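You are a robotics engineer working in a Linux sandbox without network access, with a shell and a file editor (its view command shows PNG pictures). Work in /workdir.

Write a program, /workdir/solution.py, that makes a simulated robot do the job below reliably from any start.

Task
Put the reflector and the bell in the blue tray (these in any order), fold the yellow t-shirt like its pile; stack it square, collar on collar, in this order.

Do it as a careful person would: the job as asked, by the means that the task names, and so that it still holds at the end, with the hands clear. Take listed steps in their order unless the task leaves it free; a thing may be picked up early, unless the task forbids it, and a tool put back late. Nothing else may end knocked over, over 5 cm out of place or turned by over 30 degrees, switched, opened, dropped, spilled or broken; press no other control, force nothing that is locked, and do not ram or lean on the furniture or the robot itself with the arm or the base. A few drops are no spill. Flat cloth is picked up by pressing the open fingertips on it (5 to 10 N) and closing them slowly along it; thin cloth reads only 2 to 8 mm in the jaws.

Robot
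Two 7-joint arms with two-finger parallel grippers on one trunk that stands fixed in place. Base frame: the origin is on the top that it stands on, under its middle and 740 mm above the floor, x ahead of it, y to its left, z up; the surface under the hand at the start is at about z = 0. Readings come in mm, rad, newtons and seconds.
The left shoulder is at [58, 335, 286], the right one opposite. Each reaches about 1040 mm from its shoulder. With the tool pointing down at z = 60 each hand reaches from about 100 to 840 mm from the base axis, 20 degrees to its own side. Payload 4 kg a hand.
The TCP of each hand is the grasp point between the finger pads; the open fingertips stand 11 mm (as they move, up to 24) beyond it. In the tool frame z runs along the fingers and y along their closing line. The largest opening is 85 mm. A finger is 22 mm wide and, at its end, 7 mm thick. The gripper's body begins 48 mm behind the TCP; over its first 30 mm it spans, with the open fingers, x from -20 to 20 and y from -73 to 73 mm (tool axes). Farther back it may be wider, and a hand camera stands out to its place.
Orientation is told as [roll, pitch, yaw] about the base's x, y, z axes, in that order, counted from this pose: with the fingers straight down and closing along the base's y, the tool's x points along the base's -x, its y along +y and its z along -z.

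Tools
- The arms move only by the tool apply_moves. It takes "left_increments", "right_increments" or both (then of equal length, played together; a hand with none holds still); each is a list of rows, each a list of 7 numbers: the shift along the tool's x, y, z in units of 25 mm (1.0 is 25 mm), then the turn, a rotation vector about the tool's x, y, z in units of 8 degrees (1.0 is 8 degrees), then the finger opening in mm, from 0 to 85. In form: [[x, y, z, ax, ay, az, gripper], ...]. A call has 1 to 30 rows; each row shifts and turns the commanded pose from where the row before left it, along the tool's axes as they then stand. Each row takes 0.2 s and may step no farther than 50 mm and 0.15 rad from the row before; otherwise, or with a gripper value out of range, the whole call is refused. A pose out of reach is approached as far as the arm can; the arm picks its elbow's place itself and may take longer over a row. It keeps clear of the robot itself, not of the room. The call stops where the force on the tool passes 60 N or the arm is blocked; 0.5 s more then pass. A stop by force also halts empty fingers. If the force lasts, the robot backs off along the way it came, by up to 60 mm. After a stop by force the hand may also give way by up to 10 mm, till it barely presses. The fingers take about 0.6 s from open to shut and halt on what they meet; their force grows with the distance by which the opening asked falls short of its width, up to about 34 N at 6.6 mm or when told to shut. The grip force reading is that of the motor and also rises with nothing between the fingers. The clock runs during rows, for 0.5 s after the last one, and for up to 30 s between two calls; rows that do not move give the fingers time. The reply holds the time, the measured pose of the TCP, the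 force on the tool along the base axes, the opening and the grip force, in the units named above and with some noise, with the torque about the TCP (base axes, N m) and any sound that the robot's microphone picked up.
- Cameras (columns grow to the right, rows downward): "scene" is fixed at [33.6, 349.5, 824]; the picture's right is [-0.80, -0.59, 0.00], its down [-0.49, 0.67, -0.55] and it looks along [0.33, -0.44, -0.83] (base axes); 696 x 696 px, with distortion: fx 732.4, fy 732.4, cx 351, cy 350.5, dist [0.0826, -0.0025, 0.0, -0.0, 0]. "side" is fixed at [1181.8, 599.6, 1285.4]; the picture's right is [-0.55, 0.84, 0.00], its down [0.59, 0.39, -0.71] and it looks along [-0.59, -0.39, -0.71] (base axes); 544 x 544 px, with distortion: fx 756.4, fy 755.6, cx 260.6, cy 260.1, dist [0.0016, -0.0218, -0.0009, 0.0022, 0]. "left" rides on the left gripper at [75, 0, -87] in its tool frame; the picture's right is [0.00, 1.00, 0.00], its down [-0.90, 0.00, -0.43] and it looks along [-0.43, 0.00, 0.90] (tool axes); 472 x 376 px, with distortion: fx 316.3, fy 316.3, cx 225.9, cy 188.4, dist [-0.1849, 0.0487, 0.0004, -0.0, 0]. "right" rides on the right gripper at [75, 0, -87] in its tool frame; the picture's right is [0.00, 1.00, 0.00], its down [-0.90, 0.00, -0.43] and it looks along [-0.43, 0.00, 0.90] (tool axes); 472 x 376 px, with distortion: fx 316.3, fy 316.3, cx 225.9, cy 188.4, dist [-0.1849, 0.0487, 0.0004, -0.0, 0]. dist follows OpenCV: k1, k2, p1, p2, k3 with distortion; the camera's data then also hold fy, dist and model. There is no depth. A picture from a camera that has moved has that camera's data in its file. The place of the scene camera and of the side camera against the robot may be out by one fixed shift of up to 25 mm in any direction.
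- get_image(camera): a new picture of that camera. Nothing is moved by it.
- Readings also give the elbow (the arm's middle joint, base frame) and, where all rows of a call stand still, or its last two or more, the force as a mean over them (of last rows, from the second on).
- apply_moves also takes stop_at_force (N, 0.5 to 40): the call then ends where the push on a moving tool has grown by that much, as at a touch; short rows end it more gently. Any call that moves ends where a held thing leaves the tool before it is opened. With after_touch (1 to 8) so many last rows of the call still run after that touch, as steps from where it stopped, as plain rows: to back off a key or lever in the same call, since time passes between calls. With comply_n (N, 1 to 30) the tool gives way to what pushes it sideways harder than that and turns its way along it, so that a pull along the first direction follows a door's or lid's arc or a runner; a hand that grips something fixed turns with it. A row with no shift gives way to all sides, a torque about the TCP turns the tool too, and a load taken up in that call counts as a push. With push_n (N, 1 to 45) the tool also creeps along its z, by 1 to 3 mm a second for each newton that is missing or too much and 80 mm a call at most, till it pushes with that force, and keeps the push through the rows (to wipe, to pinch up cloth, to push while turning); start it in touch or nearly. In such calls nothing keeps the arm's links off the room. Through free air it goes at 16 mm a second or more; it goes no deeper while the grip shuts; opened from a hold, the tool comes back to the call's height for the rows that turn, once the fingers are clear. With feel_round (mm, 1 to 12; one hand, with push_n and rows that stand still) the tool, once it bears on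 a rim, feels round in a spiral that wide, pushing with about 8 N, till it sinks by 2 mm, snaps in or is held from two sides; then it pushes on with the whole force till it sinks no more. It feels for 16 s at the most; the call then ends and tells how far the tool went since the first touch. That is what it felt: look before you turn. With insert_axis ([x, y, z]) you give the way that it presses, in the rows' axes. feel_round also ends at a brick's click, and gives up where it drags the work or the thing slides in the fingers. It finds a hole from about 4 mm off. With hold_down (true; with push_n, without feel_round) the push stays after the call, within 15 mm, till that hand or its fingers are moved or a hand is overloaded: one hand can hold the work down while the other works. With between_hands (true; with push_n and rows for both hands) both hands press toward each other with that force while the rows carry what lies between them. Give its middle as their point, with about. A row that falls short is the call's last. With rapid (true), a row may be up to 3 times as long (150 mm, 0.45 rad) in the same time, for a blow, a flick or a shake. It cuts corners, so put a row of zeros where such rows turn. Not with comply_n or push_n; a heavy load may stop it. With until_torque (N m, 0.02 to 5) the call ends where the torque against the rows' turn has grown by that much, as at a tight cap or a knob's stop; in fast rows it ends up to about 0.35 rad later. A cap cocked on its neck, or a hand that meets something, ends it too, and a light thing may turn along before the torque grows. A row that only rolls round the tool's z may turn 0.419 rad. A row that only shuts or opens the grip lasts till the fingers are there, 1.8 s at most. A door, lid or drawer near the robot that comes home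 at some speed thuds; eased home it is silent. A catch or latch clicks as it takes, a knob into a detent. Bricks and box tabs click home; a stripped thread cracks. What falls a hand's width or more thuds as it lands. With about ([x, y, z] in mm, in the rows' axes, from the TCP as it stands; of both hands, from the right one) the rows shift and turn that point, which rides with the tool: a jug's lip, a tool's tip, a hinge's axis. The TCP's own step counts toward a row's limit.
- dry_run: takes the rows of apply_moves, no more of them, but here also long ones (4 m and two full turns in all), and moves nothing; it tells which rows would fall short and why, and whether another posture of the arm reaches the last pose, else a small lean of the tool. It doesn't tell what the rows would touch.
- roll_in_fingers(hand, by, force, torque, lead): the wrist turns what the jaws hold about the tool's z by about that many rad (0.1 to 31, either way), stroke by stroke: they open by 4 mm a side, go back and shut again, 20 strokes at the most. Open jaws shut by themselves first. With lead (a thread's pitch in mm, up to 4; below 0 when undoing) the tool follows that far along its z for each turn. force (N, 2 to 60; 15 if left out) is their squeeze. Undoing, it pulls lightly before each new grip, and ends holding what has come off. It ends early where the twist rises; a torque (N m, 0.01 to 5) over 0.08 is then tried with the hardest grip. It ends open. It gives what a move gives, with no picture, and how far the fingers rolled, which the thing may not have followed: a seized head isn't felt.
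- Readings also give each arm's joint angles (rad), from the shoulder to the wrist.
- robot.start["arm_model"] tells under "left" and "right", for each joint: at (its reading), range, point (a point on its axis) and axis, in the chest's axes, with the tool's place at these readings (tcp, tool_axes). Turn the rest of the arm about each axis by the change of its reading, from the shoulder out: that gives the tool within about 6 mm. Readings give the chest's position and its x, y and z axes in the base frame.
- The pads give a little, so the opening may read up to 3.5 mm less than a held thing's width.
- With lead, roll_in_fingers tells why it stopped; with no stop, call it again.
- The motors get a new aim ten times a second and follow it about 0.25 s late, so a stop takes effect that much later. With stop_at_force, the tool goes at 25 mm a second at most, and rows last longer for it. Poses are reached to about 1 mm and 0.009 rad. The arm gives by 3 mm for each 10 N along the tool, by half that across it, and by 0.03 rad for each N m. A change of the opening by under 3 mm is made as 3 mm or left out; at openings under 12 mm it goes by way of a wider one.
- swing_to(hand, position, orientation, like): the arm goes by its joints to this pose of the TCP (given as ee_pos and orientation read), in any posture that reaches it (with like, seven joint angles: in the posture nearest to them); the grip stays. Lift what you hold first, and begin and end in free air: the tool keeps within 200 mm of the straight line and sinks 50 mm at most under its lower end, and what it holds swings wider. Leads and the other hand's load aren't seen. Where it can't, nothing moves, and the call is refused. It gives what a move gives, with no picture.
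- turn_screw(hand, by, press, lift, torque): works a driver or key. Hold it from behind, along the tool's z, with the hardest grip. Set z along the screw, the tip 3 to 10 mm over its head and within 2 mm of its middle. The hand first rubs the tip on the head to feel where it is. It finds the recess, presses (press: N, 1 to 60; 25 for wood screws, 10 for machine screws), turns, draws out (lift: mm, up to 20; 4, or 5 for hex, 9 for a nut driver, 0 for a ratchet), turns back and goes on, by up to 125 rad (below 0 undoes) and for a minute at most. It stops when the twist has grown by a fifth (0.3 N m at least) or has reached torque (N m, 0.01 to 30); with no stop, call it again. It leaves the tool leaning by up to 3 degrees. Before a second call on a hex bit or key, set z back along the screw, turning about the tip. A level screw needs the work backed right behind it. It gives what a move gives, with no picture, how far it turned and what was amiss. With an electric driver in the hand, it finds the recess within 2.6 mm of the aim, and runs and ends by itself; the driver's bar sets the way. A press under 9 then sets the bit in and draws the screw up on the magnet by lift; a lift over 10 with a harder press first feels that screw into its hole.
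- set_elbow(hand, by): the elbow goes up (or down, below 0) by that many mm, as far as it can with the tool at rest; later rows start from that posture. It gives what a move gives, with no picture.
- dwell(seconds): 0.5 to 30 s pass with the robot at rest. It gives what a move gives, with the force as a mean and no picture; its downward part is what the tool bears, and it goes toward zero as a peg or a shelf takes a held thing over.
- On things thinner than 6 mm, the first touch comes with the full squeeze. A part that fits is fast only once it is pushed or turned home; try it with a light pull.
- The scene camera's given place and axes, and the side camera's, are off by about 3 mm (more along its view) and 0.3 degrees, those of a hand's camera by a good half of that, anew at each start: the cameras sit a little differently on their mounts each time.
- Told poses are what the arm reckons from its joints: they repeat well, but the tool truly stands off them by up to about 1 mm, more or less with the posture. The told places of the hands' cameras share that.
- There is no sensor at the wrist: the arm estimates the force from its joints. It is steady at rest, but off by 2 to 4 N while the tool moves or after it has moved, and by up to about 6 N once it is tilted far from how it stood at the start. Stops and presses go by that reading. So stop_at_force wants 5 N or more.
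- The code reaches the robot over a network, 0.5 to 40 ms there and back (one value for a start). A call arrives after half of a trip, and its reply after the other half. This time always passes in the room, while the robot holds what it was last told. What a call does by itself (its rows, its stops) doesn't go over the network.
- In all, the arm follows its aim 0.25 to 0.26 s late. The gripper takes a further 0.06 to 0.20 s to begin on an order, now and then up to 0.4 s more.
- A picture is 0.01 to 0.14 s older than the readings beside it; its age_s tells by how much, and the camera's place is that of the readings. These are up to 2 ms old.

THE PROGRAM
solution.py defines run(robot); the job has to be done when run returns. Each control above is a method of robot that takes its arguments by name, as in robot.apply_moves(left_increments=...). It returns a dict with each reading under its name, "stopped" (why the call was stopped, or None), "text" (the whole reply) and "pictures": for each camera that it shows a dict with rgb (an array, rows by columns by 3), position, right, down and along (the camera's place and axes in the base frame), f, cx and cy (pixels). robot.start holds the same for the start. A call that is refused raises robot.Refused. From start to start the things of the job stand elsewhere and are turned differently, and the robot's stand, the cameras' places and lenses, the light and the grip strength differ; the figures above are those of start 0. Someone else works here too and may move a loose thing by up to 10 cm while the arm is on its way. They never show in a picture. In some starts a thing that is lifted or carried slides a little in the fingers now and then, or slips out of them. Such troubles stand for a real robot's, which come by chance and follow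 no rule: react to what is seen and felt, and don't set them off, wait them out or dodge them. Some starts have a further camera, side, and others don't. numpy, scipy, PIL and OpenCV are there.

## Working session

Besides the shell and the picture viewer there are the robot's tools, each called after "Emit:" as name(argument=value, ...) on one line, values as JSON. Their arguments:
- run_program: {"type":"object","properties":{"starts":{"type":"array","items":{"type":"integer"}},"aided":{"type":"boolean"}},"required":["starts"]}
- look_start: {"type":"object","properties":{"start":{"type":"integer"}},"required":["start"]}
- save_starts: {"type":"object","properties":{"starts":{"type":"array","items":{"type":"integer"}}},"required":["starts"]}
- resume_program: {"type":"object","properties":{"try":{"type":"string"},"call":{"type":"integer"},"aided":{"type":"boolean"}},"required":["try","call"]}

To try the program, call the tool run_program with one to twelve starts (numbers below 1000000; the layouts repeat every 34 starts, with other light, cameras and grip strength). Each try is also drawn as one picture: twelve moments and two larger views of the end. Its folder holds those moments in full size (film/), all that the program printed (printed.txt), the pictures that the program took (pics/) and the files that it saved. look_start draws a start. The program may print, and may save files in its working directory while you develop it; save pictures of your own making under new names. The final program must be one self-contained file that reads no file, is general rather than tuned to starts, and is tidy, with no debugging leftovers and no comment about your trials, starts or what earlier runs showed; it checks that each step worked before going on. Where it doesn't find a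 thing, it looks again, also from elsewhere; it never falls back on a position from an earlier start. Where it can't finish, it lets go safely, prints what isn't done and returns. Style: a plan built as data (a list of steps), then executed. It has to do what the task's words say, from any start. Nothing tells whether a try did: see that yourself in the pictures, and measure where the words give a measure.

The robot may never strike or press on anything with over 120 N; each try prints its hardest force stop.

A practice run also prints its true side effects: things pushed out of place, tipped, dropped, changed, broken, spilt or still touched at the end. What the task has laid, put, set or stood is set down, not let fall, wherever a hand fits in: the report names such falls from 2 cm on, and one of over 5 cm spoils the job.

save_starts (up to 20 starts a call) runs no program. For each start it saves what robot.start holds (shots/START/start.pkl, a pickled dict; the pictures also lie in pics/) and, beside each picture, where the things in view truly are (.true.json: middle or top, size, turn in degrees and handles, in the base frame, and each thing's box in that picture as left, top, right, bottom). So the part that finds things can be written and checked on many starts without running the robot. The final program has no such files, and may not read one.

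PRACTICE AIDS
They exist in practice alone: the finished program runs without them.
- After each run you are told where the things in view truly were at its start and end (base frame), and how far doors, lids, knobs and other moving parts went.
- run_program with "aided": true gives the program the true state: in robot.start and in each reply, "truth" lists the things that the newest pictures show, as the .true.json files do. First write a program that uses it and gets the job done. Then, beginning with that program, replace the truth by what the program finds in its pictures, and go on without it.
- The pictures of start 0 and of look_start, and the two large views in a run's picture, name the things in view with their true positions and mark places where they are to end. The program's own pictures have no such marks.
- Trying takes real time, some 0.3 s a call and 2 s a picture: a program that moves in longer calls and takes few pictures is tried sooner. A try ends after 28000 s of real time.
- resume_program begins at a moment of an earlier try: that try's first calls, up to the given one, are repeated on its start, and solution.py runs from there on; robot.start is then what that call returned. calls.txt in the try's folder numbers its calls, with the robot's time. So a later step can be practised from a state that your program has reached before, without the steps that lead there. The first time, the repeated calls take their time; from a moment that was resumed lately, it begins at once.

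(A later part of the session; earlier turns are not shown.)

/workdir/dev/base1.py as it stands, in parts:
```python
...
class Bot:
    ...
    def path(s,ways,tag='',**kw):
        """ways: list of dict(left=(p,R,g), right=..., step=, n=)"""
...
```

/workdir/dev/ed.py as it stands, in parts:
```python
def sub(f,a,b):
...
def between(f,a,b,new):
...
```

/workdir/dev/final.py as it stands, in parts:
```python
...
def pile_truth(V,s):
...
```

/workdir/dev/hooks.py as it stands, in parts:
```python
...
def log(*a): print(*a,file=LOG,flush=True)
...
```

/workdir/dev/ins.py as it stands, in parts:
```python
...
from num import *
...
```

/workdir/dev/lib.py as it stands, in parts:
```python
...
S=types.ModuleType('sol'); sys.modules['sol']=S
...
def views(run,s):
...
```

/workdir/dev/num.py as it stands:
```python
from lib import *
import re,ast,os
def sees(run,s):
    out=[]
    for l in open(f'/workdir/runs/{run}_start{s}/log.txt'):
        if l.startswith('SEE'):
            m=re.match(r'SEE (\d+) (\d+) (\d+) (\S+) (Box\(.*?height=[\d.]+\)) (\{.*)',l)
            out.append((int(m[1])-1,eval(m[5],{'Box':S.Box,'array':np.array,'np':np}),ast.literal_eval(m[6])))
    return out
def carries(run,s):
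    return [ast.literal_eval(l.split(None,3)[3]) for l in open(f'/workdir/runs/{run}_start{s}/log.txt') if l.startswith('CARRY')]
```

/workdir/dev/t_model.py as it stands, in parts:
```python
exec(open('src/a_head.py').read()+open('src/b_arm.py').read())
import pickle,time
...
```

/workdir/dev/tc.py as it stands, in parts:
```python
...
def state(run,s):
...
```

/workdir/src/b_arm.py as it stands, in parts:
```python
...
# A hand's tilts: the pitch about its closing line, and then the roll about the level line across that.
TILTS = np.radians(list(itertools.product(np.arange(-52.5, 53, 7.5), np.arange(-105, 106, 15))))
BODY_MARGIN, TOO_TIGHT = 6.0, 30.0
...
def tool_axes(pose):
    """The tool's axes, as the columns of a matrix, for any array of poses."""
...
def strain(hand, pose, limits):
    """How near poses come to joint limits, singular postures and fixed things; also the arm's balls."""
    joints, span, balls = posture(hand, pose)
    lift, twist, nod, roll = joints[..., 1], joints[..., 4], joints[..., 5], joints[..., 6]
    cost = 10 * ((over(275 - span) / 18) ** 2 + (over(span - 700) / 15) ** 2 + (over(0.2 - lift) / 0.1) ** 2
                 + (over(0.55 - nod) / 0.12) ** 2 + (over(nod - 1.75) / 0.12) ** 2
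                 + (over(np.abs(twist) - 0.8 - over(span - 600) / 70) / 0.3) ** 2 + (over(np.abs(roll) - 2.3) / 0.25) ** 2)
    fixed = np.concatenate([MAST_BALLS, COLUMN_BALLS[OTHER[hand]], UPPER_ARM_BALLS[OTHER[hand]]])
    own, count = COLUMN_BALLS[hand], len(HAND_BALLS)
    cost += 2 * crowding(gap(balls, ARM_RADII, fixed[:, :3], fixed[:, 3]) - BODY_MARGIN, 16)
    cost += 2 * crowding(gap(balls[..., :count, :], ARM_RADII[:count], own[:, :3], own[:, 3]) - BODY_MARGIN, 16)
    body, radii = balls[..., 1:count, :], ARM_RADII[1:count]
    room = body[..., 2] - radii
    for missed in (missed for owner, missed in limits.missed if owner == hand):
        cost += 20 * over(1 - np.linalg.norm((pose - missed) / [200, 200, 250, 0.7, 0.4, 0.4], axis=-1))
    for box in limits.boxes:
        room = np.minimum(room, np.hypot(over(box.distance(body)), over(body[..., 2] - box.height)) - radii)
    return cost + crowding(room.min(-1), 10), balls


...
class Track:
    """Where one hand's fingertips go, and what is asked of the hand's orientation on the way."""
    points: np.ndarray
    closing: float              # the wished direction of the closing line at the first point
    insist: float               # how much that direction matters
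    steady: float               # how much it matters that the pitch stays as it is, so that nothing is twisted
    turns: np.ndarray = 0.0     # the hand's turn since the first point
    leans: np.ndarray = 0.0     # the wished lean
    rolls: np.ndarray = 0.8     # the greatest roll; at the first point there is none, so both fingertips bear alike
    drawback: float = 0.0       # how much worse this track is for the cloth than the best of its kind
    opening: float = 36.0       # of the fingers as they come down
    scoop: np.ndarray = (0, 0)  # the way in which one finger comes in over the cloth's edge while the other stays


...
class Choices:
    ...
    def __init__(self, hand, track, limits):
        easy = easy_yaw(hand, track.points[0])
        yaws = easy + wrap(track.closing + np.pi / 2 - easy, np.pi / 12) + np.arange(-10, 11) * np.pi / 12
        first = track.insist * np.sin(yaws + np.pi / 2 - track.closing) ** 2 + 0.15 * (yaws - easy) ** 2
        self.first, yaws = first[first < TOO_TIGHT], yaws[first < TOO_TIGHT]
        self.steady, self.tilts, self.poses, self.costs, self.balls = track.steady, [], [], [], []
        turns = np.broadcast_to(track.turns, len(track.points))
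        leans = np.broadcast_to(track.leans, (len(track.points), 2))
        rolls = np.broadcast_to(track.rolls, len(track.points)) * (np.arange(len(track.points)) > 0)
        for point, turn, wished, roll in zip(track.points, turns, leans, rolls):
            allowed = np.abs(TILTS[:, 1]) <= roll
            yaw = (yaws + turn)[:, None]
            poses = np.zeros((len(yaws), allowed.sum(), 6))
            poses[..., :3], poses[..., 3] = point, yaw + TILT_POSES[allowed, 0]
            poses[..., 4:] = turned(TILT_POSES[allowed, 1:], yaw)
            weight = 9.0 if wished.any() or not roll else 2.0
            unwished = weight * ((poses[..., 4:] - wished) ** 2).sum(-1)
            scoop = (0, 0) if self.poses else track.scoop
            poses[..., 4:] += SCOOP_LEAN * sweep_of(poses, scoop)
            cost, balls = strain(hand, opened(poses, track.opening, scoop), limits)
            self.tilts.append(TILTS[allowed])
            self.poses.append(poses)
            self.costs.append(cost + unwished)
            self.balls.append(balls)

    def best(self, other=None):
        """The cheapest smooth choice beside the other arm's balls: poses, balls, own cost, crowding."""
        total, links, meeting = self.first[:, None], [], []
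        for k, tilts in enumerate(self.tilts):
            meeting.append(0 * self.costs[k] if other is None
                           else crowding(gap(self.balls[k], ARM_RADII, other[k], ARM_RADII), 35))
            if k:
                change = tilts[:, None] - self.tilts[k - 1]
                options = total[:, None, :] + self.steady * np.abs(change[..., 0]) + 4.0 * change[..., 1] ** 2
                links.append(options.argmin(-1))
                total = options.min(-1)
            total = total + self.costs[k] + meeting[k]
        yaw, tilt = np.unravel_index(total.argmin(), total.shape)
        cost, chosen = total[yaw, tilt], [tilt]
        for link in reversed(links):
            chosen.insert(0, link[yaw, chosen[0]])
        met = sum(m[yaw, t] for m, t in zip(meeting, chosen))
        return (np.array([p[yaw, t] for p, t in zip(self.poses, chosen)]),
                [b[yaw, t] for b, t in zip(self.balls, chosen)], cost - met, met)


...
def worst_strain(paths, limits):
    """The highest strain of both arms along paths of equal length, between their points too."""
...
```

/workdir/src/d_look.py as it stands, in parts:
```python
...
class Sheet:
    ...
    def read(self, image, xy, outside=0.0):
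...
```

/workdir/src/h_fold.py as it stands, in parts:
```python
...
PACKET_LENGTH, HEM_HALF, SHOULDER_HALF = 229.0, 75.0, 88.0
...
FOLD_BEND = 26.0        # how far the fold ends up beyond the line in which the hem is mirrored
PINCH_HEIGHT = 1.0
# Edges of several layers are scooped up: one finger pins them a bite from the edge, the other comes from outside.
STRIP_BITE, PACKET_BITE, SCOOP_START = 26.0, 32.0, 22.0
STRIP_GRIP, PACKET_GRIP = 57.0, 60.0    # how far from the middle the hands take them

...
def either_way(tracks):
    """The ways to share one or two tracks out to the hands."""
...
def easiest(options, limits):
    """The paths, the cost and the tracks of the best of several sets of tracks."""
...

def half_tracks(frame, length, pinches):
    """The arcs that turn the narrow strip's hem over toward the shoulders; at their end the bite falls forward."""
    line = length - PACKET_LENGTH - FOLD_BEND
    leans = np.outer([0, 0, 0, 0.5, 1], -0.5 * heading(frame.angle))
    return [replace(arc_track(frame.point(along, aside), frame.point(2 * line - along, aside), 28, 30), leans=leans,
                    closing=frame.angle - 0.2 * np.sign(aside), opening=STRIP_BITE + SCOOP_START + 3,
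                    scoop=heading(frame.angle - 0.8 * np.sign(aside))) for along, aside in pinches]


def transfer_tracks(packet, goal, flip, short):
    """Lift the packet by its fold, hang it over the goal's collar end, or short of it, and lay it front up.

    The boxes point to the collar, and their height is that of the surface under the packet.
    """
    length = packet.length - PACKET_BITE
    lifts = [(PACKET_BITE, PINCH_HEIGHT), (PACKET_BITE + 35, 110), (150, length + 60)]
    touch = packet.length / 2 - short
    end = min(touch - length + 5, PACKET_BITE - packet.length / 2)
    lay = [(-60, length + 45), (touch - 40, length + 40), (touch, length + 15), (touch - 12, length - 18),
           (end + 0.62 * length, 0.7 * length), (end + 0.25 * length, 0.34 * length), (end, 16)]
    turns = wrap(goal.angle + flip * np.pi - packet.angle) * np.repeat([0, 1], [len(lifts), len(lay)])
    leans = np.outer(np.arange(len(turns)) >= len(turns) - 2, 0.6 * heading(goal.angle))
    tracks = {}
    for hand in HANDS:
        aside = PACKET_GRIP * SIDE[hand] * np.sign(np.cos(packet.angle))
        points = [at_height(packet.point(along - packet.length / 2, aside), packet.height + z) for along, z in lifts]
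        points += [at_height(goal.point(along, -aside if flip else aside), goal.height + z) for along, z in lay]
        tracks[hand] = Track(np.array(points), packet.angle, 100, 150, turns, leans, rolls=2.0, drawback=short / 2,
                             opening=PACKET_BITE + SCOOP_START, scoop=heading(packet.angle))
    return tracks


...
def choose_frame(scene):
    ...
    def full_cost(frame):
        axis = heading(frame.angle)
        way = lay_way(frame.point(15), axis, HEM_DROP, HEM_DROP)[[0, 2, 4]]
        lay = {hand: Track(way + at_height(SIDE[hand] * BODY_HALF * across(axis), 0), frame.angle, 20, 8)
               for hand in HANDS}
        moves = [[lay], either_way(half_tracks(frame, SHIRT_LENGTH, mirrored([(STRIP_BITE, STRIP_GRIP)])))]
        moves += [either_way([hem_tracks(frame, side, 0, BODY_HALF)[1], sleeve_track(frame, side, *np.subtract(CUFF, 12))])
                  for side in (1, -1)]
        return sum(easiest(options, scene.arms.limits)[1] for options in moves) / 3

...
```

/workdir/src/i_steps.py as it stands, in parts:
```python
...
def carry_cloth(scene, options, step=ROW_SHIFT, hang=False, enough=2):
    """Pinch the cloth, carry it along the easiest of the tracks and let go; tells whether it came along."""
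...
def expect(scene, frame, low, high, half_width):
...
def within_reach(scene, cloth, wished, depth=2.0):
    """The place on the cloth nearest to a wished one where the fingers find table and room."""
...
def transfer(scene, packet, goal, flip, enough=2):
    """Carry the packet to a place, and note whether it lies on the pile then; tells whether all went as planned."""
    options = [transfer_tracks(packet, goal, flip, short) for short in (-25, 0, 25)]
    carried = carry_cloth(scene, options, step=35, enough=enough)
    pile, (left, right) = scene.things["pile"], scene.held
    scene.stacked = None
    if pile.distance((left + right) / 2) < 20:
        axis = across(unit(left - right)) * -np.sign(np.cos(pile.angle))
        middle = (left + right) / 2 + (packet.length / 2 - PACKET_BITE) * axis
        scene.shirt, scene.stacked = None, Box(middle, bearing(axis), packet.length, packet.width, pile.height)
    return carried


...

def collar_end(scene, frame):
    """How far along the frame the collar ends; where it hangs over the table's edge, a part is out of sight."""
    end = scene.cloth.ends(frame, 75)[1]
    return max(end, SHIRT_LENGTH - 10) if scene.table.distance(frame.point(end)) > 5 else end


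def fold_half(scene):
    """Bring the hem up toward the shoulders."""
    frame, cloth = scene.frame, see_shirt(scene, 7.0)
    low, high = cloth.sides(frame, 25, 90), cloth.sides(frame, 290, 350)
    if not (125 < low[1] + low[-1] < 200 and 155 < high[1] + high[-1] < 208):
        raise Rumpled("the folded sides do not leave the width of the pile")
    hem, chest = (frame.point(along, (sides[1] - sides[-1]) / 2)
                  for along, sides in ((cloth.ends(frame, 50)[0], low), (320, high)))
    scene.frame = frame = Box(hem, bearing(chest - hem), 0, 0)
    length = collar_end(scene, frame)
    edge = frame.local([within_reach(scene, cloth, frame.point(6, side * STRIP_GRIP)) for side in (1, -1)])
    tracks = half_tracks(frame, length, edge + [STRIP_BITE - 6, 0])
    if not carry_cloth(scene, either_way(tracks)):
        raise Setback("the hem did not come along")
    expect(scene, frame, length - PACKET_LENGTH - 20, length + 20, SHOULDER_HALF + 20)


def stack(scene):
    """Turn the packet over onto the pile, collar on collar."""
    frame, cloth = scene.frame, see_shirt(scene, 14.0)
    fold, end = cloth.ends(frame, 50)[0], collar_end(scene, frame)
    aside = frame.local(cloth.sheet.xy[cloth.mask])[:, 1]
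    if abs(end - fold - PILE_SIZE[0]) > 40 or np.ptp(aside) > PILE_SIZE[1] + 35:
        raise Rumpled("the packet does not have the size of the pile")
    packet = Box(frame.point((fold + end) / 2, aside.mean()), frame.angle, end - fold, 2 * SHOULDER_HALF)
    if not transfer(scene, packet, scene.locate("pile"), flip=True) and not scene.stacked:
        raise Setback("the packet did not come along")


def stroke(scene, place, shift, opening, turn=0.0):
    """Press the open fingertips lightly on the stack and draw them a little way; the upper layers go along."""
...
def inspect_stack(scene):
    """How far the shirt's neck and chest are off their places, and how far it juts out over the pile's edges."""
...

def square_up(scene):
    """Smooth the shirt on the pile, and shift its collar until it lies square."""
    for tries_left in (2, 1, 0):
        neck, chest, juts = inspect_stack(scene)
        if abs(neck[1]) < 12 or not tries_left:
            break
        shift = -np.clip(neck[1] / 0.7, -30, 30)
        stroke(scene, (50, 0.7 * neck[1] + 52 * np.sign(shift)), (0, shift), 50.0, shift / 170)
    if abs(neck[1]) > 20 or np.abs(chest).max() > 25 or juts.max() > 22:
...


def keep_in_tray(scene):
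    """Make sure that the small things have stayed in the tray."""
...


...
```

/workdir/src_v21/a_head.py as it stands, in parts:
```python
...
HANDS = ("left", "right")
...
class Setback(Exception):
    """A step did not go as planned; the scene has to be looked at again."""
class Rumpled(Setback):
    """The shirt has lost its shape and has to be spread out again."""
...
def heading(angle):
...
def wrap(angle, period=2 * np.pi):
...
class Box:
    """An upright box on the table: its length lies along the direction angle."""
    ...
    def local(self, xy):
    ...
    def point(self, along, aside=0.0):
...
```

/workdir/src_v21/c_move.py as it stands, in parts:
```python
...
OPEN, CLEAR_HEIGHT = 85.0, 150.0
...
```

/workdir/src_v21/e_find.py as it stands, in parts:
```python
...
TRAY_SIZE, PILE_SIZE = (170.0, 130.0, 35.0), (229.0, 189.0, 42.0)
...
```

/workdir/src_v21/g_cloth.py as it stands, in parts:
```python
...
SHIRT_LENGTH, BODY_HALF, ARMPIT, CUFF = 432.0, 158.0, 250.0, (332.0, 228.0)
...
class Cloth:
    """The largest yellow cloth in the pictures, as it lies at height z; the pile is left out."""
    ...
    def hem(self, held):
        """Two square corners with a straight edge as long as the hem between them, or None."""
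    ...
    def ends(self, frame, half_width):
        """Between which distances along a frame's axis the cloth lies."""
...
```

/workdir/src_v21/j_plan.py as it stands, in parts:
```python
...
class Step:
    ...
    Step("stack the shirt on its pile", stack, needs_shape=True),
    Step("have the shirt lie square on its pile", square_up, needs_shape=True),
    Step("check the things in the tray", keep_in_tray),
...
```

```bash
cd /workdir/dev; export OMP_NUM_THREADS=1; cat > rg.py <<'P'
# what the neck's and hem's offsets on the pile depend on
from num import *
from final import pile_truth
R=[]
for d in sorted(sum([glob.glob(f'/workdir/runs/{r}_start*') for r in sys.argv[1:]],[])):
    run,s=d.split('/')[-1].split('_start'); L=open(d+'/log.txt').read().split('\n')
    I=[int(l.split()[1])-1 for l in L if l.startswith('INSPECT')]
    if not I: continue
    V=views(run,s); p=pile_truth(V,s); k,fr,T=sees(run,s)[-1]; c=S.Cloth([V[k]],np.array(T['centre'][:2]),14.)
    C=carries(run,s)[-1]; pin=fr.local(np.array([C[h][:2] for h in S.HANDS])); mid=pin[:,1].mean()
    al,asd=fr.local(c.sheet.xy[c.mask]).T
    f=[al[np.abs(asd-a)<8].min() for a in pin[:,1]]
    w=[(asd[np.abs(al-a)<5].max()+asd[np.abs(al-a)<5].min())/2-mid for a in (min(f)+35,min(f)+150)]
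    th=[np.degrees(S.wrap(np.radians(C[h][3]+90)-fr.angle,np.pi)) for h in S.HANDS]
    F=V[I[0]].truth['yellow t-shirt']; n=p.local(F['neck']); hem=p.local(np.array(F['own_corners'][:2]))[:,1]
    end=p.local(np.array([C[h][6:8] for h in S.HANDS])).mean(0)
    n0=fr.local(T['neck'])[1]-mid
    R.append([f[0]-f[1],n0,w[0],w[1],*th,-n[1]+end[1],-hem.min(),-hem.max(),n[0]-114.5,end[0],end[1]])
    print(run,s,'tilt %.0f neck0 %.0f mids %.0f %.0f th %.0f %.0f | neck %.0f hemL %.0f hemR %.0f along %.0f end %.0f %.0f'%tuple(R[-1]))
R=np.array(R); np.save('/tmp/R.npy',R)
def fit(cols,y):
    A=np.c_[R[:,cols],np.ones(len(R))]; b=np.linalg.lstsq(A,R[:,y],rcond=None)[0]; print(cols,y,b.round(2),'res',(R[:,y]-A@b).std().round(1),'of',R[:,y].std().round(1))
for cols in ([0],[0,1],[0,1,4,5],[0,2,3],[0,1,2,3,4,5]): fit(cols,6)
for y in (7,8): fit([0,4,5],y); fit([0,2,4,5],y)
P
python3 rg.py 021 022
```

```text
021 340 tilt 10 neck0 -6 mids 5 0 th -30 -15 | neck 7 hemL 106 hemR -19 along 4 end -74 -3
021 353 tilt -15 neck0 -20 mids 6 -7 th -15 -15 | neck -16 hemL 46 hemR 0 along -22 end -86 -5
021 362 tilt -14 neck0 -1 mids 2 -4 th -15 -30 | neck 6 hemL 42 hemR -12 along -1 end -65 0
021 376 tilt 0 neck0 15 mids -6 4 th 30 30 | neck 11 hemL 17 hemR -95 along -12 end -56 2
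021 382 tilt -8 neck0 -3 mids -2 -2 th 15 30 | neck -24 hemL 45 hemR -71 along -16 end -62 -2
021 402 tilt 18 neck0 10 mids -3 2 th 0 15 | neck -8 hemL 13 hemR -53 along -8 end -57 -0
021 413 tilt 13 neck0 8 mids 7 -1 th -30 -0 | neck -5 hemL 121 hemR -40 along -20 end -71 -1
021 418 tilt -1 neck0 3 mids 3 -1 th -0 -30 | neck 4 hemL 35 hemR -3 along -0 end -79 1
021 449 tilt -8 neck0 -12 mids -5 1 th -15 -30 | neck -3 hemL 54 hemR -15 along 7 end -66 -3
021 461 tilt 7 neck0 4 mids 2 -1 th -30 -15 | neck -5 hemL 55 hemR -34 along -3 end -63 -1
022 477 tilt -14 neck0 6 mids -4 -0 th 15 30 | neck -26 hemL 5 hemR -57 along 8 end -84 0
022 480 tilt -3 neck0 -7 mids 6 -7 th -30 -0 | neck 11 hemL 92 hemR -20 along 1 end -74 -3
022 487 tilt 19 neck0 7 mids -2 5 th -15 -0 | neck 12 hemL 62 hemR -47 along 4 end -79 -1
022 496 tilt -2 neck0 -8 mids 4 -5 th -30 -30 | neck -11 hemL 58 hemR 3 along 15 end -77 0
022 500 tilt 16 neck0 1 mids 6 0 th 30 30 | neck 21 hemL 22 hemR -65 along -4 end -75 -1
022 508 tilt -4 neck0 -11 mids 4 -6 th -30 -0 | neck -28 hemL 43 hemR -36 along -8 end -72 -4
022 513 tilt 18 neck0 9 mids -4 3 th 15 15 | neck 7 hemL 13 hemR -38 along 12 end -81 -1
022 519 tilt -11 neck0 -2 mids 3 -4 th -30 -15 | neck -1 hemL 69 hemR -14 along 4 end -76 -1
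022 524 tilt 7 neck0 -4 mids 5 -2 th -30 -15 | neck -11 hemL 47 hemR -11 along 11 end -81 -3
022 525 tilt -2 neck0 -5 mids 9 -8 th -30 -15 | neck 14 hemL 86 hemR -5 along 8 end -78 2
022 531 tilt -11 neck0 -1 mids 2 -3 th -30 0 | neck 1 hemL 62 hemR -24 along 4 end -79 -0
022 536 tilt 3 neck0 -1 mids -2 2 th -30 -15 | neck 2 hemL 73 hemR -51 along -33 end -96 -1
[0] 6 [ 0.48 -2.28] res 12.0 of 13.1
[0, 1] 6 [ 0.41  0.18 -2.07] res 12.0 of 13.1
[0, 1, 4, 5] 6 [ 0.44  0.34  0.18 -0.32 -0.68] res 11.2 of 13.1
[0, 2, 3] 6 [-0.06  2.21  2.92 -1.34] res 11.2 of 13.1
[0, 1, 2, 3, 4, 5] 6 [ 0.06  0.5   1.93  1.58  0.23 -0.29 -0.5 ] res 10.4 of 13.1
[0, 4, 5] 7 [ 0.34 -1.26  0.24 37.18] res 18.8 of 29.7
[0, 2, 4, 5] 7 [ 0.29  1.75 -1.07  0.23 36.69] res 17.6 of 29.7
[0, 4, 5] 8 [ -0.28  -0.15  -0.91 -37.08] res 12.7 of 25.3
[0, 2, 4, 5] 8 [ -0.33   1.92   0.06  -0.92 -37.61] res 10.6 of 25.3
```

```bash
cd /workdir/dev; export OMP_NUM_THREADS=1; K=1,3,5 C=6 W=300 python3 ins.py 022 477 513 480 519 487 525 496 531 >/dev/null
```

```text
(no output)
```

View /workdir/view/m.jpg

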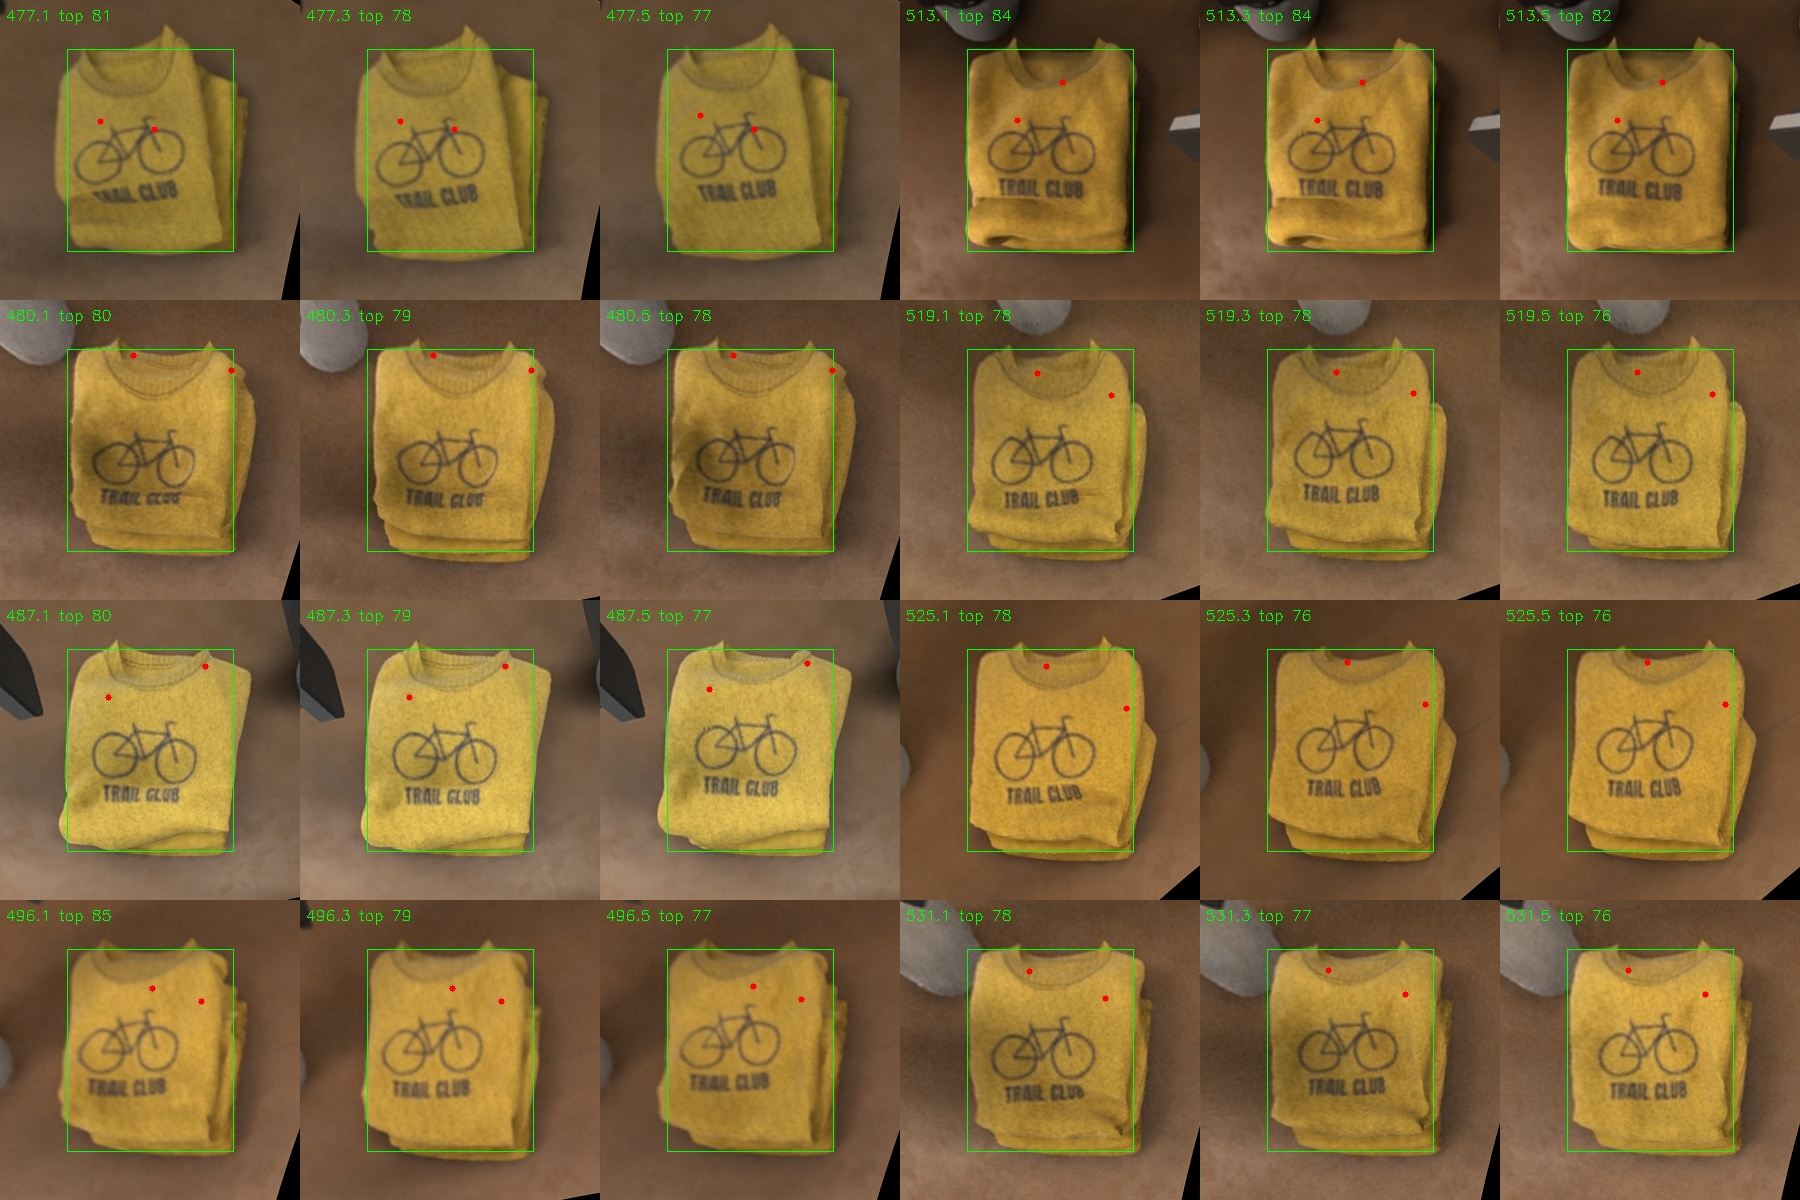

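```bash
cd /workdir/dev; export OMP_NUM_THREADS=1; cat > /tmp/e3.py <<'P'
import sys; sys.path.insert(0,'/workdir/dev')
from ed import *
sub('b_arm.py','np.arange(-52.5, 53, 7.5)','np.arange(-67.5, 68, 7.5)')
sub('b_arm.py','''    drawback: float = 0.0  ''','''    hangs: np.ndarray = 0.0     # how far the cloth hangs; a pinch taken askew is then pitched to let it hang straight
    drawback: float = 0.0  ''')
sub('b_arm.py','''        turns = np.broadcast_to(track.turns, len(track.points))
''','''        turns, hangs = (np.broadcast_to(values, len(track.points)) for values in (track.turns, track.hangs))
        self.pitching = np.outer(np.diff(hangs), -np.arcsin(np.cos(track.closing - yaws)))[..., None, None]
''')
sub('b_arm.py','''                options = total[:, None, :] + self.steady * np.abs(change[..., 0]) + 4.0 * change[..., 1] ** 2
''','''                twist = np.abs(change[..., 0] - self.pitching[k - 1])
                options = total[:, None, :] + self.steady * twist + 4.0 * change[..., 1] ** 2
''')
between('h_fold.py','    length = packet.length - PACKET_BITE\n','    lay = ','''    length = packet.length - PACKET_BITE
    lifts = [(PACKET_BITE, PINCH_HEIGHT), (PACKET_BITE + 35, 110), (150, length + 60)]
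    touch = packet.length / 2 - PACKET_CREEP - short
    end = touch - length + min(short, 0)
''')
sub('h_fold.py','''turns, leans, rolls=2.0, drawback=short / 2,
                             opening''','''turns, leans, rolls=2.0, hangs=hangs,
                             drawback=short / 2, opening''')
sub('h_fold.py','''    tracks = {}
    for hand in HANDS:
        aside = PACKET_GRIP''','''    hangs, tracks = np.array([0, 0.5, 1, 1, 1, 1, 1, 1, 0.5, 0]), {}
    for hand in HANDS:
        aside = PACKET_GRIP''')
sub('h_fold.py','''PINCH_HEIGHT = 1.0
''','''PACKET_CREEP = 10.0     # how far the packet's middle moves toward the collar as it is let go and smoothed
PINCH_HEIGHT = 1.0
''')
sub('h_fold.py','def half_tracks(frame, length, pinches):','def half_tracks(frame, pinches):')
sub('h_fold.py','line = length - PACKET_LENGTH - FOLD_BEND','line = SHIRT_LENGTH - PACKET_LENGTH - FOLD_BEND')
sub('h_fold.py','half_tracks(frame, SHIRT_LENGTH, mirrored','half_tracks(frame, mirrored')
sub('i_steps.py','for short in (-25, 0, 25)]','for short in (-25, -5, 15)]')
between('i_steps.py','def collar_end(','def fold_half','')
between('i_steps.py','    length = collar_end(scene, frame)\n','def stack(','''    edge = frame.local([within_reach(scene, cloth, frame.point(6, side * STRIP_GRIP)) for side in (1, -1)])
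    if not carry_cloth(scene, either_way(half_tracks(frame, edge + [STRIP_BITE - 6, 0]))):
        raise Setback("the hem did not come along")
    expect(scene, frame, SHIRT_LENGTH - PACKET_LENGTH - 20, SHIRT_LENGTH + 20, SHOULDER_HALF + 20)


''')
between('i_steps.py','    fold, end = cloth.ends(frame, 50)[0]','    if not transfer(scene, packet, scene.locate','''    fold, end = cloth.ends(frame, 50)
    aside = frame.local(cloth.sheet.xy[cloth.mask])[:, 1]
    length = SHIRT_LENGTH - fold
    if abs(length - PACKET_LENGTH) > 28 or end > SHIRT_LENGTH + 25 or np.ptp(aside) > PILE_SIZE[1] + 35:
        raise Rumpled("the packet does not have the size of the pile")
    packet = Box(frame.point(fold + length / 2, aside.mean()), frame.angle, length, 2 * SHOULDER_HALF)
''')
between('i_steps.py','def square_up(scene):','def keep_in_tray','''def smooth(scene):
    """Stroke the crease that the fingers have left out toward the fold and toward the collar."""
    stroke(scene, (-100, 0), (-14, 0), OPEN)
    stroke(scene, (0, 0), (14, 0), OPEN)


def square_up(scene):
    """Shift the collar of the shirt on the pile until it lies square."""
    for tries_left in (2, 1, 0):
        neck, chest, juts = inspect_stack(scene)
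        if abs(neck[1]) < 13 or not tries_left:
            break
        shift = -np.clip(0.85 * neck[1], -30, 30)
        stroke(scene, (50, 0.7 * neck[1] + 52 * np.sign(shift)), (0, shift), 50.0, shift / 170)
    if abs(neck[1]) > 20 or np.abs(chest).max() > 25 or juts.max() > 22:
        raise Rumpled("the shirt does not lie square on the pile")


''')
sub('j_plan.py','''    Step("have the shirt lie''','''    Step("smooth the shirt", smooth, needs_shape=True),
    Step("have the shirt lie''')
P
python3 /tmp/e3.py; cat > /tmp/tc3.py <<'P'
import sys,time; sys.path.insert(0,'/workdir/dev')
from tc import *
np.set_printoptions(linewidth=220,suppress=True,precision=0)
for a in sys.argv[1:]:
    run,s=a.split(':'); packet,pile,lim=state(run,s); t=time.time()
    p,c,tr=S.easiest([S.transfer_tracks(packet,pile,True,k) for k in (-25,-5,15)],lim); o=[]
    for h,q in p.items():
        ax=S.tool_axes(q); yaw=q[0,3]+tr[h].turns
        pitch=np.degrees(np.arcsin(((ax[:,:2,2])*S.heading(yaw)).sum(1)/1))
        o+=[h[0],round(np.degrees(S.wrap(q[0,3]+np.pi/2-packet.angle,np.pi))),pitch.round()[[0,1,2,5,7,8,9]],'max strain %.0f'%S.strain(h,q,lim)[0].max()]
    print(s,'cost %.1f short %d'%(c,2*tr['left'].drawback),*o,'worst %.0f'%S.worst_strain(p,lim),'t %.1f'%(time.time()-t))
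P
python3 /tmp/tc3.py 022:{477,513,480,519,487,524,496,531,500,536,508,525} 021:{340,353,362,376,382,402,413,418,449,461}
```

```text
477 cost 10.1 short -25 l 0 [ 7.  0.  0. -0. -0.  0.  0.] max strain 2 r 30 [22. 38. 53. 53. 53. 37. 22.] max strain 0 worst 44 t 2.3
513 cost 6.7 short -25 l -15 [ -7. -15. -22. -22. -23. -15.  -7.] max strain 0 r 15 [22. 30. 38. 38. 38. 30. 23.] max strain 7 worst 8 t 2.4
480 cost 23.8 short -25 l -15 [30. 38. 37. 37. 37. 30. 23.] max strain 36 r 0 [ -0.  -8.  -8. -37. -38. -37. -37.] max strain 14 worst 40 t 2.3
519 cost 14.2 short -25 l -15 [30. 38. 45. 45. 45. 38. 30.] max strain 23 r 30 [  7.  -8. -23. -30. -30. -15.   0.] max strain 9 worst 23 t 2.3
487 cost 3.3 short -25 l 0 [-7. -7. -7. -7. -8. -8. -7.] max strain 1 r 0 [30. 30. 30. 30. 30. 30. 30.] max strain 0 worst 1 t 2.3
524 cost 9.0 short -25 l -15 [30. 38. 45. 45. 45. 38. 30.] max strain 14 r 15 [  7.  -8. -15. -15. -15.  -7.   0.] max strain 2 worst 18 t 2.3
496 cost 25.6 short -25 l -30 [30. 37. 37. 38. 38. 23.  8.] max strain 12 r 0 [  0.  -7. -22. -22. -22. -22. -22.] max strain 19 worst 19 t 2.2
531 cost 34.2 short -25 l -15 [37. 30. 38. 37. 37. 30. 22.] max strain 43 r 0 [ -0. -15. -15. -23. -30. -30. -30.] max strain 44 worst 44 t 2.1
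500 cost 19.3 short -25 l 0 [15.  7.  8.  8.  8.  8.  8.] max strain 1 r 30 [30. 45. 60. 60. 60. 45. 30.] max strain 34 worst 43 t 2.1
536 cost 39.0 short 15 l -30 [30. 38. 38. 38. 37. 23.  8.] max strain 16 r 0 [ -0.   0.   0. -53. -53. -53. -53.] max strain 63 worst 63 t 2.2
508 cost 8.7 short -25 l -30 [37. 53. 68. 68. 67. 53. 37.] max strain 6 r 0 [15. 15. 15. 15. 15. 15. 15.] max strain 0 worst 10 t 2.2
525 cost 20.4 short -25 l -30 [30. 30. 38. 37. 37. 23.  7.] max strain 10 r -15 [  0.  -7.   0.   0.  -0.  -8. -15.] max strain 5 worst 14 t 2.1
340 cost 15.5 short -25 l -15 [30. 38. 38. 37. 37. 30. 23.] max strain 27 r 0 [ -0.  -8.  -7. -15. -15. -15. -15.] max strain 1 worst 31 t 2.3
353 cost 20.3 short 15 l 0 [30. 30. 30. 30. 30. 30. 30.] max strain 15 r 30 [ -7. -22. -38. -45. -45. -30. -22.] max strain 35 worst 35 t 2.1
362 cost 14.5 short -25 l 0 [30. 30. 30. 30. 30. 30. 30.] max strain 9 r 30 [-30. -45. -60. -60. -60. -45. -30.] max strain 20 worst 20 t 2.2
376 cost 23.3 short -5 l 0 [15.  7.  8.  8.  8.  8.  7.] max strain 3 r 30 [30. 45. 60. 60. 60. 45. 30.] max strain 51 worst 54 t 2.2
382 cost 21.9 short -25 l -15 [ 7.  0. -7. -8. -8.  0.  7.] max strain 11 r 30 [15. 30. 45. 37. 38. 38. 23.] max strain 8 worst 71 t 2.1
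402 cost 4.0 short -25 l 0 [-7. -8. -7. -7. -7. -8. -7.] max strain 0 r 15 [30. 37. 45. 45. 45. 38. 30.] max strain 0 worst 1 t 2.2
413 cost 10.2 short -25 l -15 [30. 38. 45. 45. 45. 37. 30.] max strain 13 r 15 [  0.  -8. -15. -15. -15.  -8.   0.] max strain 13 worst 14 t 2.2
418 cost 10.2 short -25 l 0 [22. 22. 22. 23. 23. 23. 23.] max strain 1 r 15 [ -7. -22. -30. -45. -45. -38. -30.] max strain 0 worst 5 t 2.1
449 cost 8.2 short -25 l 0 [22. 23. 23. 23. 23. 23. 23.] max strain 15 r 30 [-15. -30. -45. -45. -45. -30. -15.] max strain 0 worst 15 t 2.2
461 cost 17.2 short -25 l 0 [15.  7.  8.  7.  7.  7.  7.] max strain 0 r 30 [22. 37. 53. 53. 53. 37. 22.] max strain 30 worst 79 t 2.4
```

```bash
cd /workdir/dev; export OMP_NUM_THREADS=1; cp ../src/b_arm.py /tmp/b_arm.keep; sed -i 's/np.abs(roll) - 2.3/np.abs(roll) - 2.6/; s/np.arange(-10, 11) \* np.pi/np.arange(-11, 12) * np.pi/' ../src/b_arm.py; python3 /tmp/tc3.py 022:{477,480,519,496,531,500,536,525} 021:{340,353,362,376,382,461}; cp /tmp/b_arm.keep ../src/b_arm.py; echo; sed -i 's/nod - 1.75/nod - 1.85/' ../src/b_arm.py;  python3 /tmp/tc3.py 022:{477,480,519,496,531,500,536,525} 021:{340,353,362,376,382,461}; cp /tmp/b_arm.keep ../src/b_arm.py
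```

```text
477 cost 8.6 short -25 l 0 [-7. -8. -8. -8. -8. -8. -8.] max strain 13 r 30 [22. 38. 53. 53. 53. 37. 22.] max strain 0 worst 18 t 2.2
480 cost 23.8 short -25 l -15 [30. 38. 37. 37. 37. 30. 23.] max strain 36 r 0 [ -0.  -8.  -8. -37. -38. -37. -37.] max strain 14 worst 40 t 2.1
519 cost 14.2 short -25 l -15 [30. 38. 45. 45. 45. 38. 30.] max strain 23 r 30 [  7.  -8. -23. -30. -30. -15.   0.] max strain 9 worst 23 t 2.2
496 cost 25.6 short -25 l -30 [30. 37. 37. 38. 38. 23.  8.] max strain 12 r 0 [  0.  -7. -22. -22. -22. -22. -22.] max strain 19 worst 19 t 2.0
531 cost 34.3 short -25 l -15 [37. 38. 38. 37. 37. 30. 22.] max strain 43 r 15 [  7.  -8. -15. -38. -38. -30. -23.] max strain 56 worst 56 t 2.0
500 cost 19.3 short -25 l 0 [15.  7.  8.  8.  8.  8.  8.] max strain 1 r 30 [30. 45. 60. 60. 60. 45. 30.] max strain 34 worst 43 t 2.1
536 cost 39.0 short 15 l -30 [30. 38. 38. 38. 37. 23.  8.] max strain 16 r 0 [ -0.   0.   0. -53. -53. -53. -53.] max strain 63 worst 63 t 2.0
525 cost 20.4 short -25 l -30 [30. 30. 38. 37. 37. 23.  7.] max strain 10 r -15 [  0.  -7.   0.   0.  -0.  -8. -15.] max strain 5 worst 14 t 1.9
340 cost 15.5 short -25 l -15 [30. 38. 38. 37. 37. 30. 23.] max strain 27 r 0 [ -0.  -8.  -7. -15. -15. -15. -15.] max strain 1 worst 31 t 2.3
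353 cost 20.3 short 15 l 0 [30. 30. 30. 30. 30. 30. 30.] max strain 15 r 30 [ -7. -22. -38. -45. -45. -30. -22.] max strain 35 worst 35 t 2.2
362 cost 14.5 short -25 l 0 [30. 30. 30. 30. 30. 30. 30.] max strain 9 r 30 [-30. -45. -60. -60. -60. -45. -30.] max strain 20 worst 20 t 2.2
376 cost 31.4 short -25 l 0 [15.  8.  7.  8.  8.  8.  8.] max strain 2 r 30 [-30. -45. -60. -60. -60. -45. -30.] max strain 57 worst 111 t 2.3
382 cost 19.9 short -25 l -15 [ 7.  0. -8. -8. -8.  0.  7.] max strain 11 r 30 [15. 30. 38. 38. 38. 38. 23.] max strain 3 worst 71 t 2.3
461 cost 16.2 short -25 l 0 [-15. -15. -15. -15. -15. -15. -15.] max strain 9 r 30 [22. 38. 53. 53. 53. 37. 22.] max strain 30 worst 41 t 2.4

477 cost 10.0 short -25 l 0 [ 7.  0.  0. -0. -0.  0.  0.] max strain 2 r 30 [22. 38. 53. 53. 53. 37. 22.] max strain 0 worst 44 t 2.1
480 cost 22.3 short -25 l -15 [30. 38. 45. 45. 45. 37. 30.] max strain 36 r 0 [ -0.  -8.  -8. -37. -38. -37. -37.] max strain 14 worst 40 t 2.0
519 cost 13.3 short -25 l -30 [22. 38. 53. 53. 53. 37. 22.] max strain 1 r 30 [  7.  -8. -23. -30. -30. -15.   0.] max strain 9 worst 10 t 2.0
496 cost 24.1 short -25 l -30 [30. 37. 45. 45. 45. 30. 15.] max strain 12 r 0 [  0.  -7. -15. -22. -22. -22. -22.] max strain 19 worst 19 t 2.1
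531 cost 32.7 short -25 l -15 [37. 38. 45. 45. 45. 38. 30.] max strain 43 r 0 [ -0.  -8.  -8. -23. -30. -30. -30.] max strain 44 worst 44 t 2.1
500 cost 19.3 short -25 l 0 [15.  7.  8.  8.  8.  8.  8.] max strain 1 r 30 [30. 45. 60. 60. 60. 45. 30.] max strain 34 worst 43 t 2.2
536 cost 37.4 short 15 l -30 [30. 45. 45. 45. 45. 30. 15.] max strain 16 r 0 [ -0.   0.   0. -53. -53. -53. -53.] max strain 63 worst 63 t 2.3
525 cost 18.9 short -25 l -30 [30. 30. 45. 45. 45. 30. 15.] max strain 10 r -15 [  0.  -7.   0.   0.  -0.  -8. -15.] max strain 5 worst 14 t 2.3
340 cost 13.9 short -25 l -15 [30. 38. 38. 37. 37. 30. 23.] max strain 27 r 0 [ -0.  -8.  -7. -15. -15. -15. -15.] max strain 1 worst 31 t 2.4
353 cost 19.5 short 15 l -15 [22. 30. 38. 38. 38. 30. 23.] max strain 2 r 30 [ -7. -22. -38. -45. -45. -30. -22.] max strain 35 worst 35 t 2.3
362 cost 14.0 short -25 l 0 [30. 30. 30. 30. 30. 30. 30.] max strain 9 r 30 [-30. -45. -60. -60. -60. -45. -30.] max strain 20 worst 20 t 2.3
376 cost 33.0 short -25 l -30 [30. 38. 38. 38. 37. 22.  8.] max strain 28 r 15 [  7.  -8. -15. -45. -45. -37. -30.] max strain 35 worst 35 t 2.4
382 cost 21.9 short -25 l -15 [ 7.  0. -7. -8. -8.  0.  7.] max strain 11 r 30 [15. 30. 45. 37. 38. 38. 23.] max strain 8 worst 71 t 2.3
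461 cost 17.1 short -25 l 0 [15. 15. 15. 15. 15. 15. 15.] max strain 0 r 30 [22. 38. 53. 53. 53. 37. 22.] max strain 30 worst 79 t 2.6
```

```bash
cd /workdir/dev; export OMP_NUM_THREADS=1; sleep 75; cp ../src/h_fold.py /tmp/h.keep; sed -i 's/57.0, 60.0 /57.0, 66.0 /' ../src/h_fold.py; python3 /tmp/tc3.py 022:{477,480,519,496,531,500,536,525} 021:{340,353,362,376,382,461}; cp /tmp/h.keep ../src/h_fold.py
```

```text
477 cost 7.9 short -25 l 0 [7. 8. 8. 8. 7. 8. 8.] max strain 3 r 30 [22. 37. 53. 53. 53. 37. 23.] max strain 0 worst 8 t 2.4
480 cost 23.3 short -25 l -15 [30. 38. 37. 37. 37. 30. 23.] max strain 33 r 0 [ -0.   0.   0. -30. -30. -30. -30.] max strain 17 worst 34 t 2.1
519 cost 13.3 short -25 l -15 [30. 38. 45. 45. 45. 38. 30.] max strain 21 r 15 [  7.   0.  -8. -23. -22. -15.  -7.] max strain 11 worst 22 t 2.1
496 cost 28.1 short -25 l -30 [30. 30. 37. 38. 38. 23.  7.] max strain 11 r -15 [  0.   0.  -7.  -8.  -8. -15. -23.] max strain 30 worst 30 t 2.1
531 cost 25.6 short -5 l -15 [37. 38. 38. 37. 37. 30. 22.] max strain 39 r 0 [ -0.   0.   0. -30. -30. -30. -30.] max strain 17 worst 39 t 2.1
500 cost 18.8 short -25 l 0 [15. 15. 15. 15. 15. 15. 15.] max strain 2 r 30 [30. 45. 60. 60. 60. 45. 30.] max strain 33 worst 38 t 2.3
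536 cost 37.0 short 15 l -30 [30. 30. 38. 38. 37. 23.  8.] max strain 14 r 0 [ -0.   0.   0. -53. -53. -53. -53.] max strain 49 worst 49 t 2.3
525 cost 21.6 short -25 l -30 [22. 30. 38. 37. 37. 23.  7.] max strain 19 r -15 [  0.  -0.   0.   0.  -0.  -8. -15.] max strain 7 worst 23 t 2.0
340 cost 15.1 short -25 l -15 [30. 38. 30. 30. 30. 23. 15.] max strain 25 r 0 [ -0.   0.  -7. -15. -15. -15. -15.] max strain 2 worst 26 t 2.3
353 cost 23.8 short 15 l 0 [30. 30. 30. 30. 30. 30. 30.] max strain 13 r 15 [ -7. -15. -22. -30. -30. -23. -15.] max strain 99 worst 99 t 2.1
362 cost 13.6 short -25 l 0 [30. 30. 30. 30. 30. 30. 30.] max strain 7 r 30 [30. 45. 60. 60. 60. 45. 30.] max strain 22 worst 22 t 2.1
376 cost 24.9 short -5 l 0 [15. 15. 15. 15. 15. 15. 15.] max strain 3 r 30 [30. 45. 60. 60. 68. 53. 38.] max strain 69 worst 71 t 2.2
382 cost 19.7 short -25 l 0 [ 7.  0.  0.  0. -0. -0.  0.] max strain 3 r 30 [15. 30. 37. 38. 38. 30. 15.] max strain 11 worst 86 t 2.4
461 cost 15.0 short -25 l 0 [15. 15. 15. 15. 15. 15. 15.] max strain 0 r 30 [22. 38. 53. 53. 53. 37. 22.] max strain 31 worst 41 t 2.4
```

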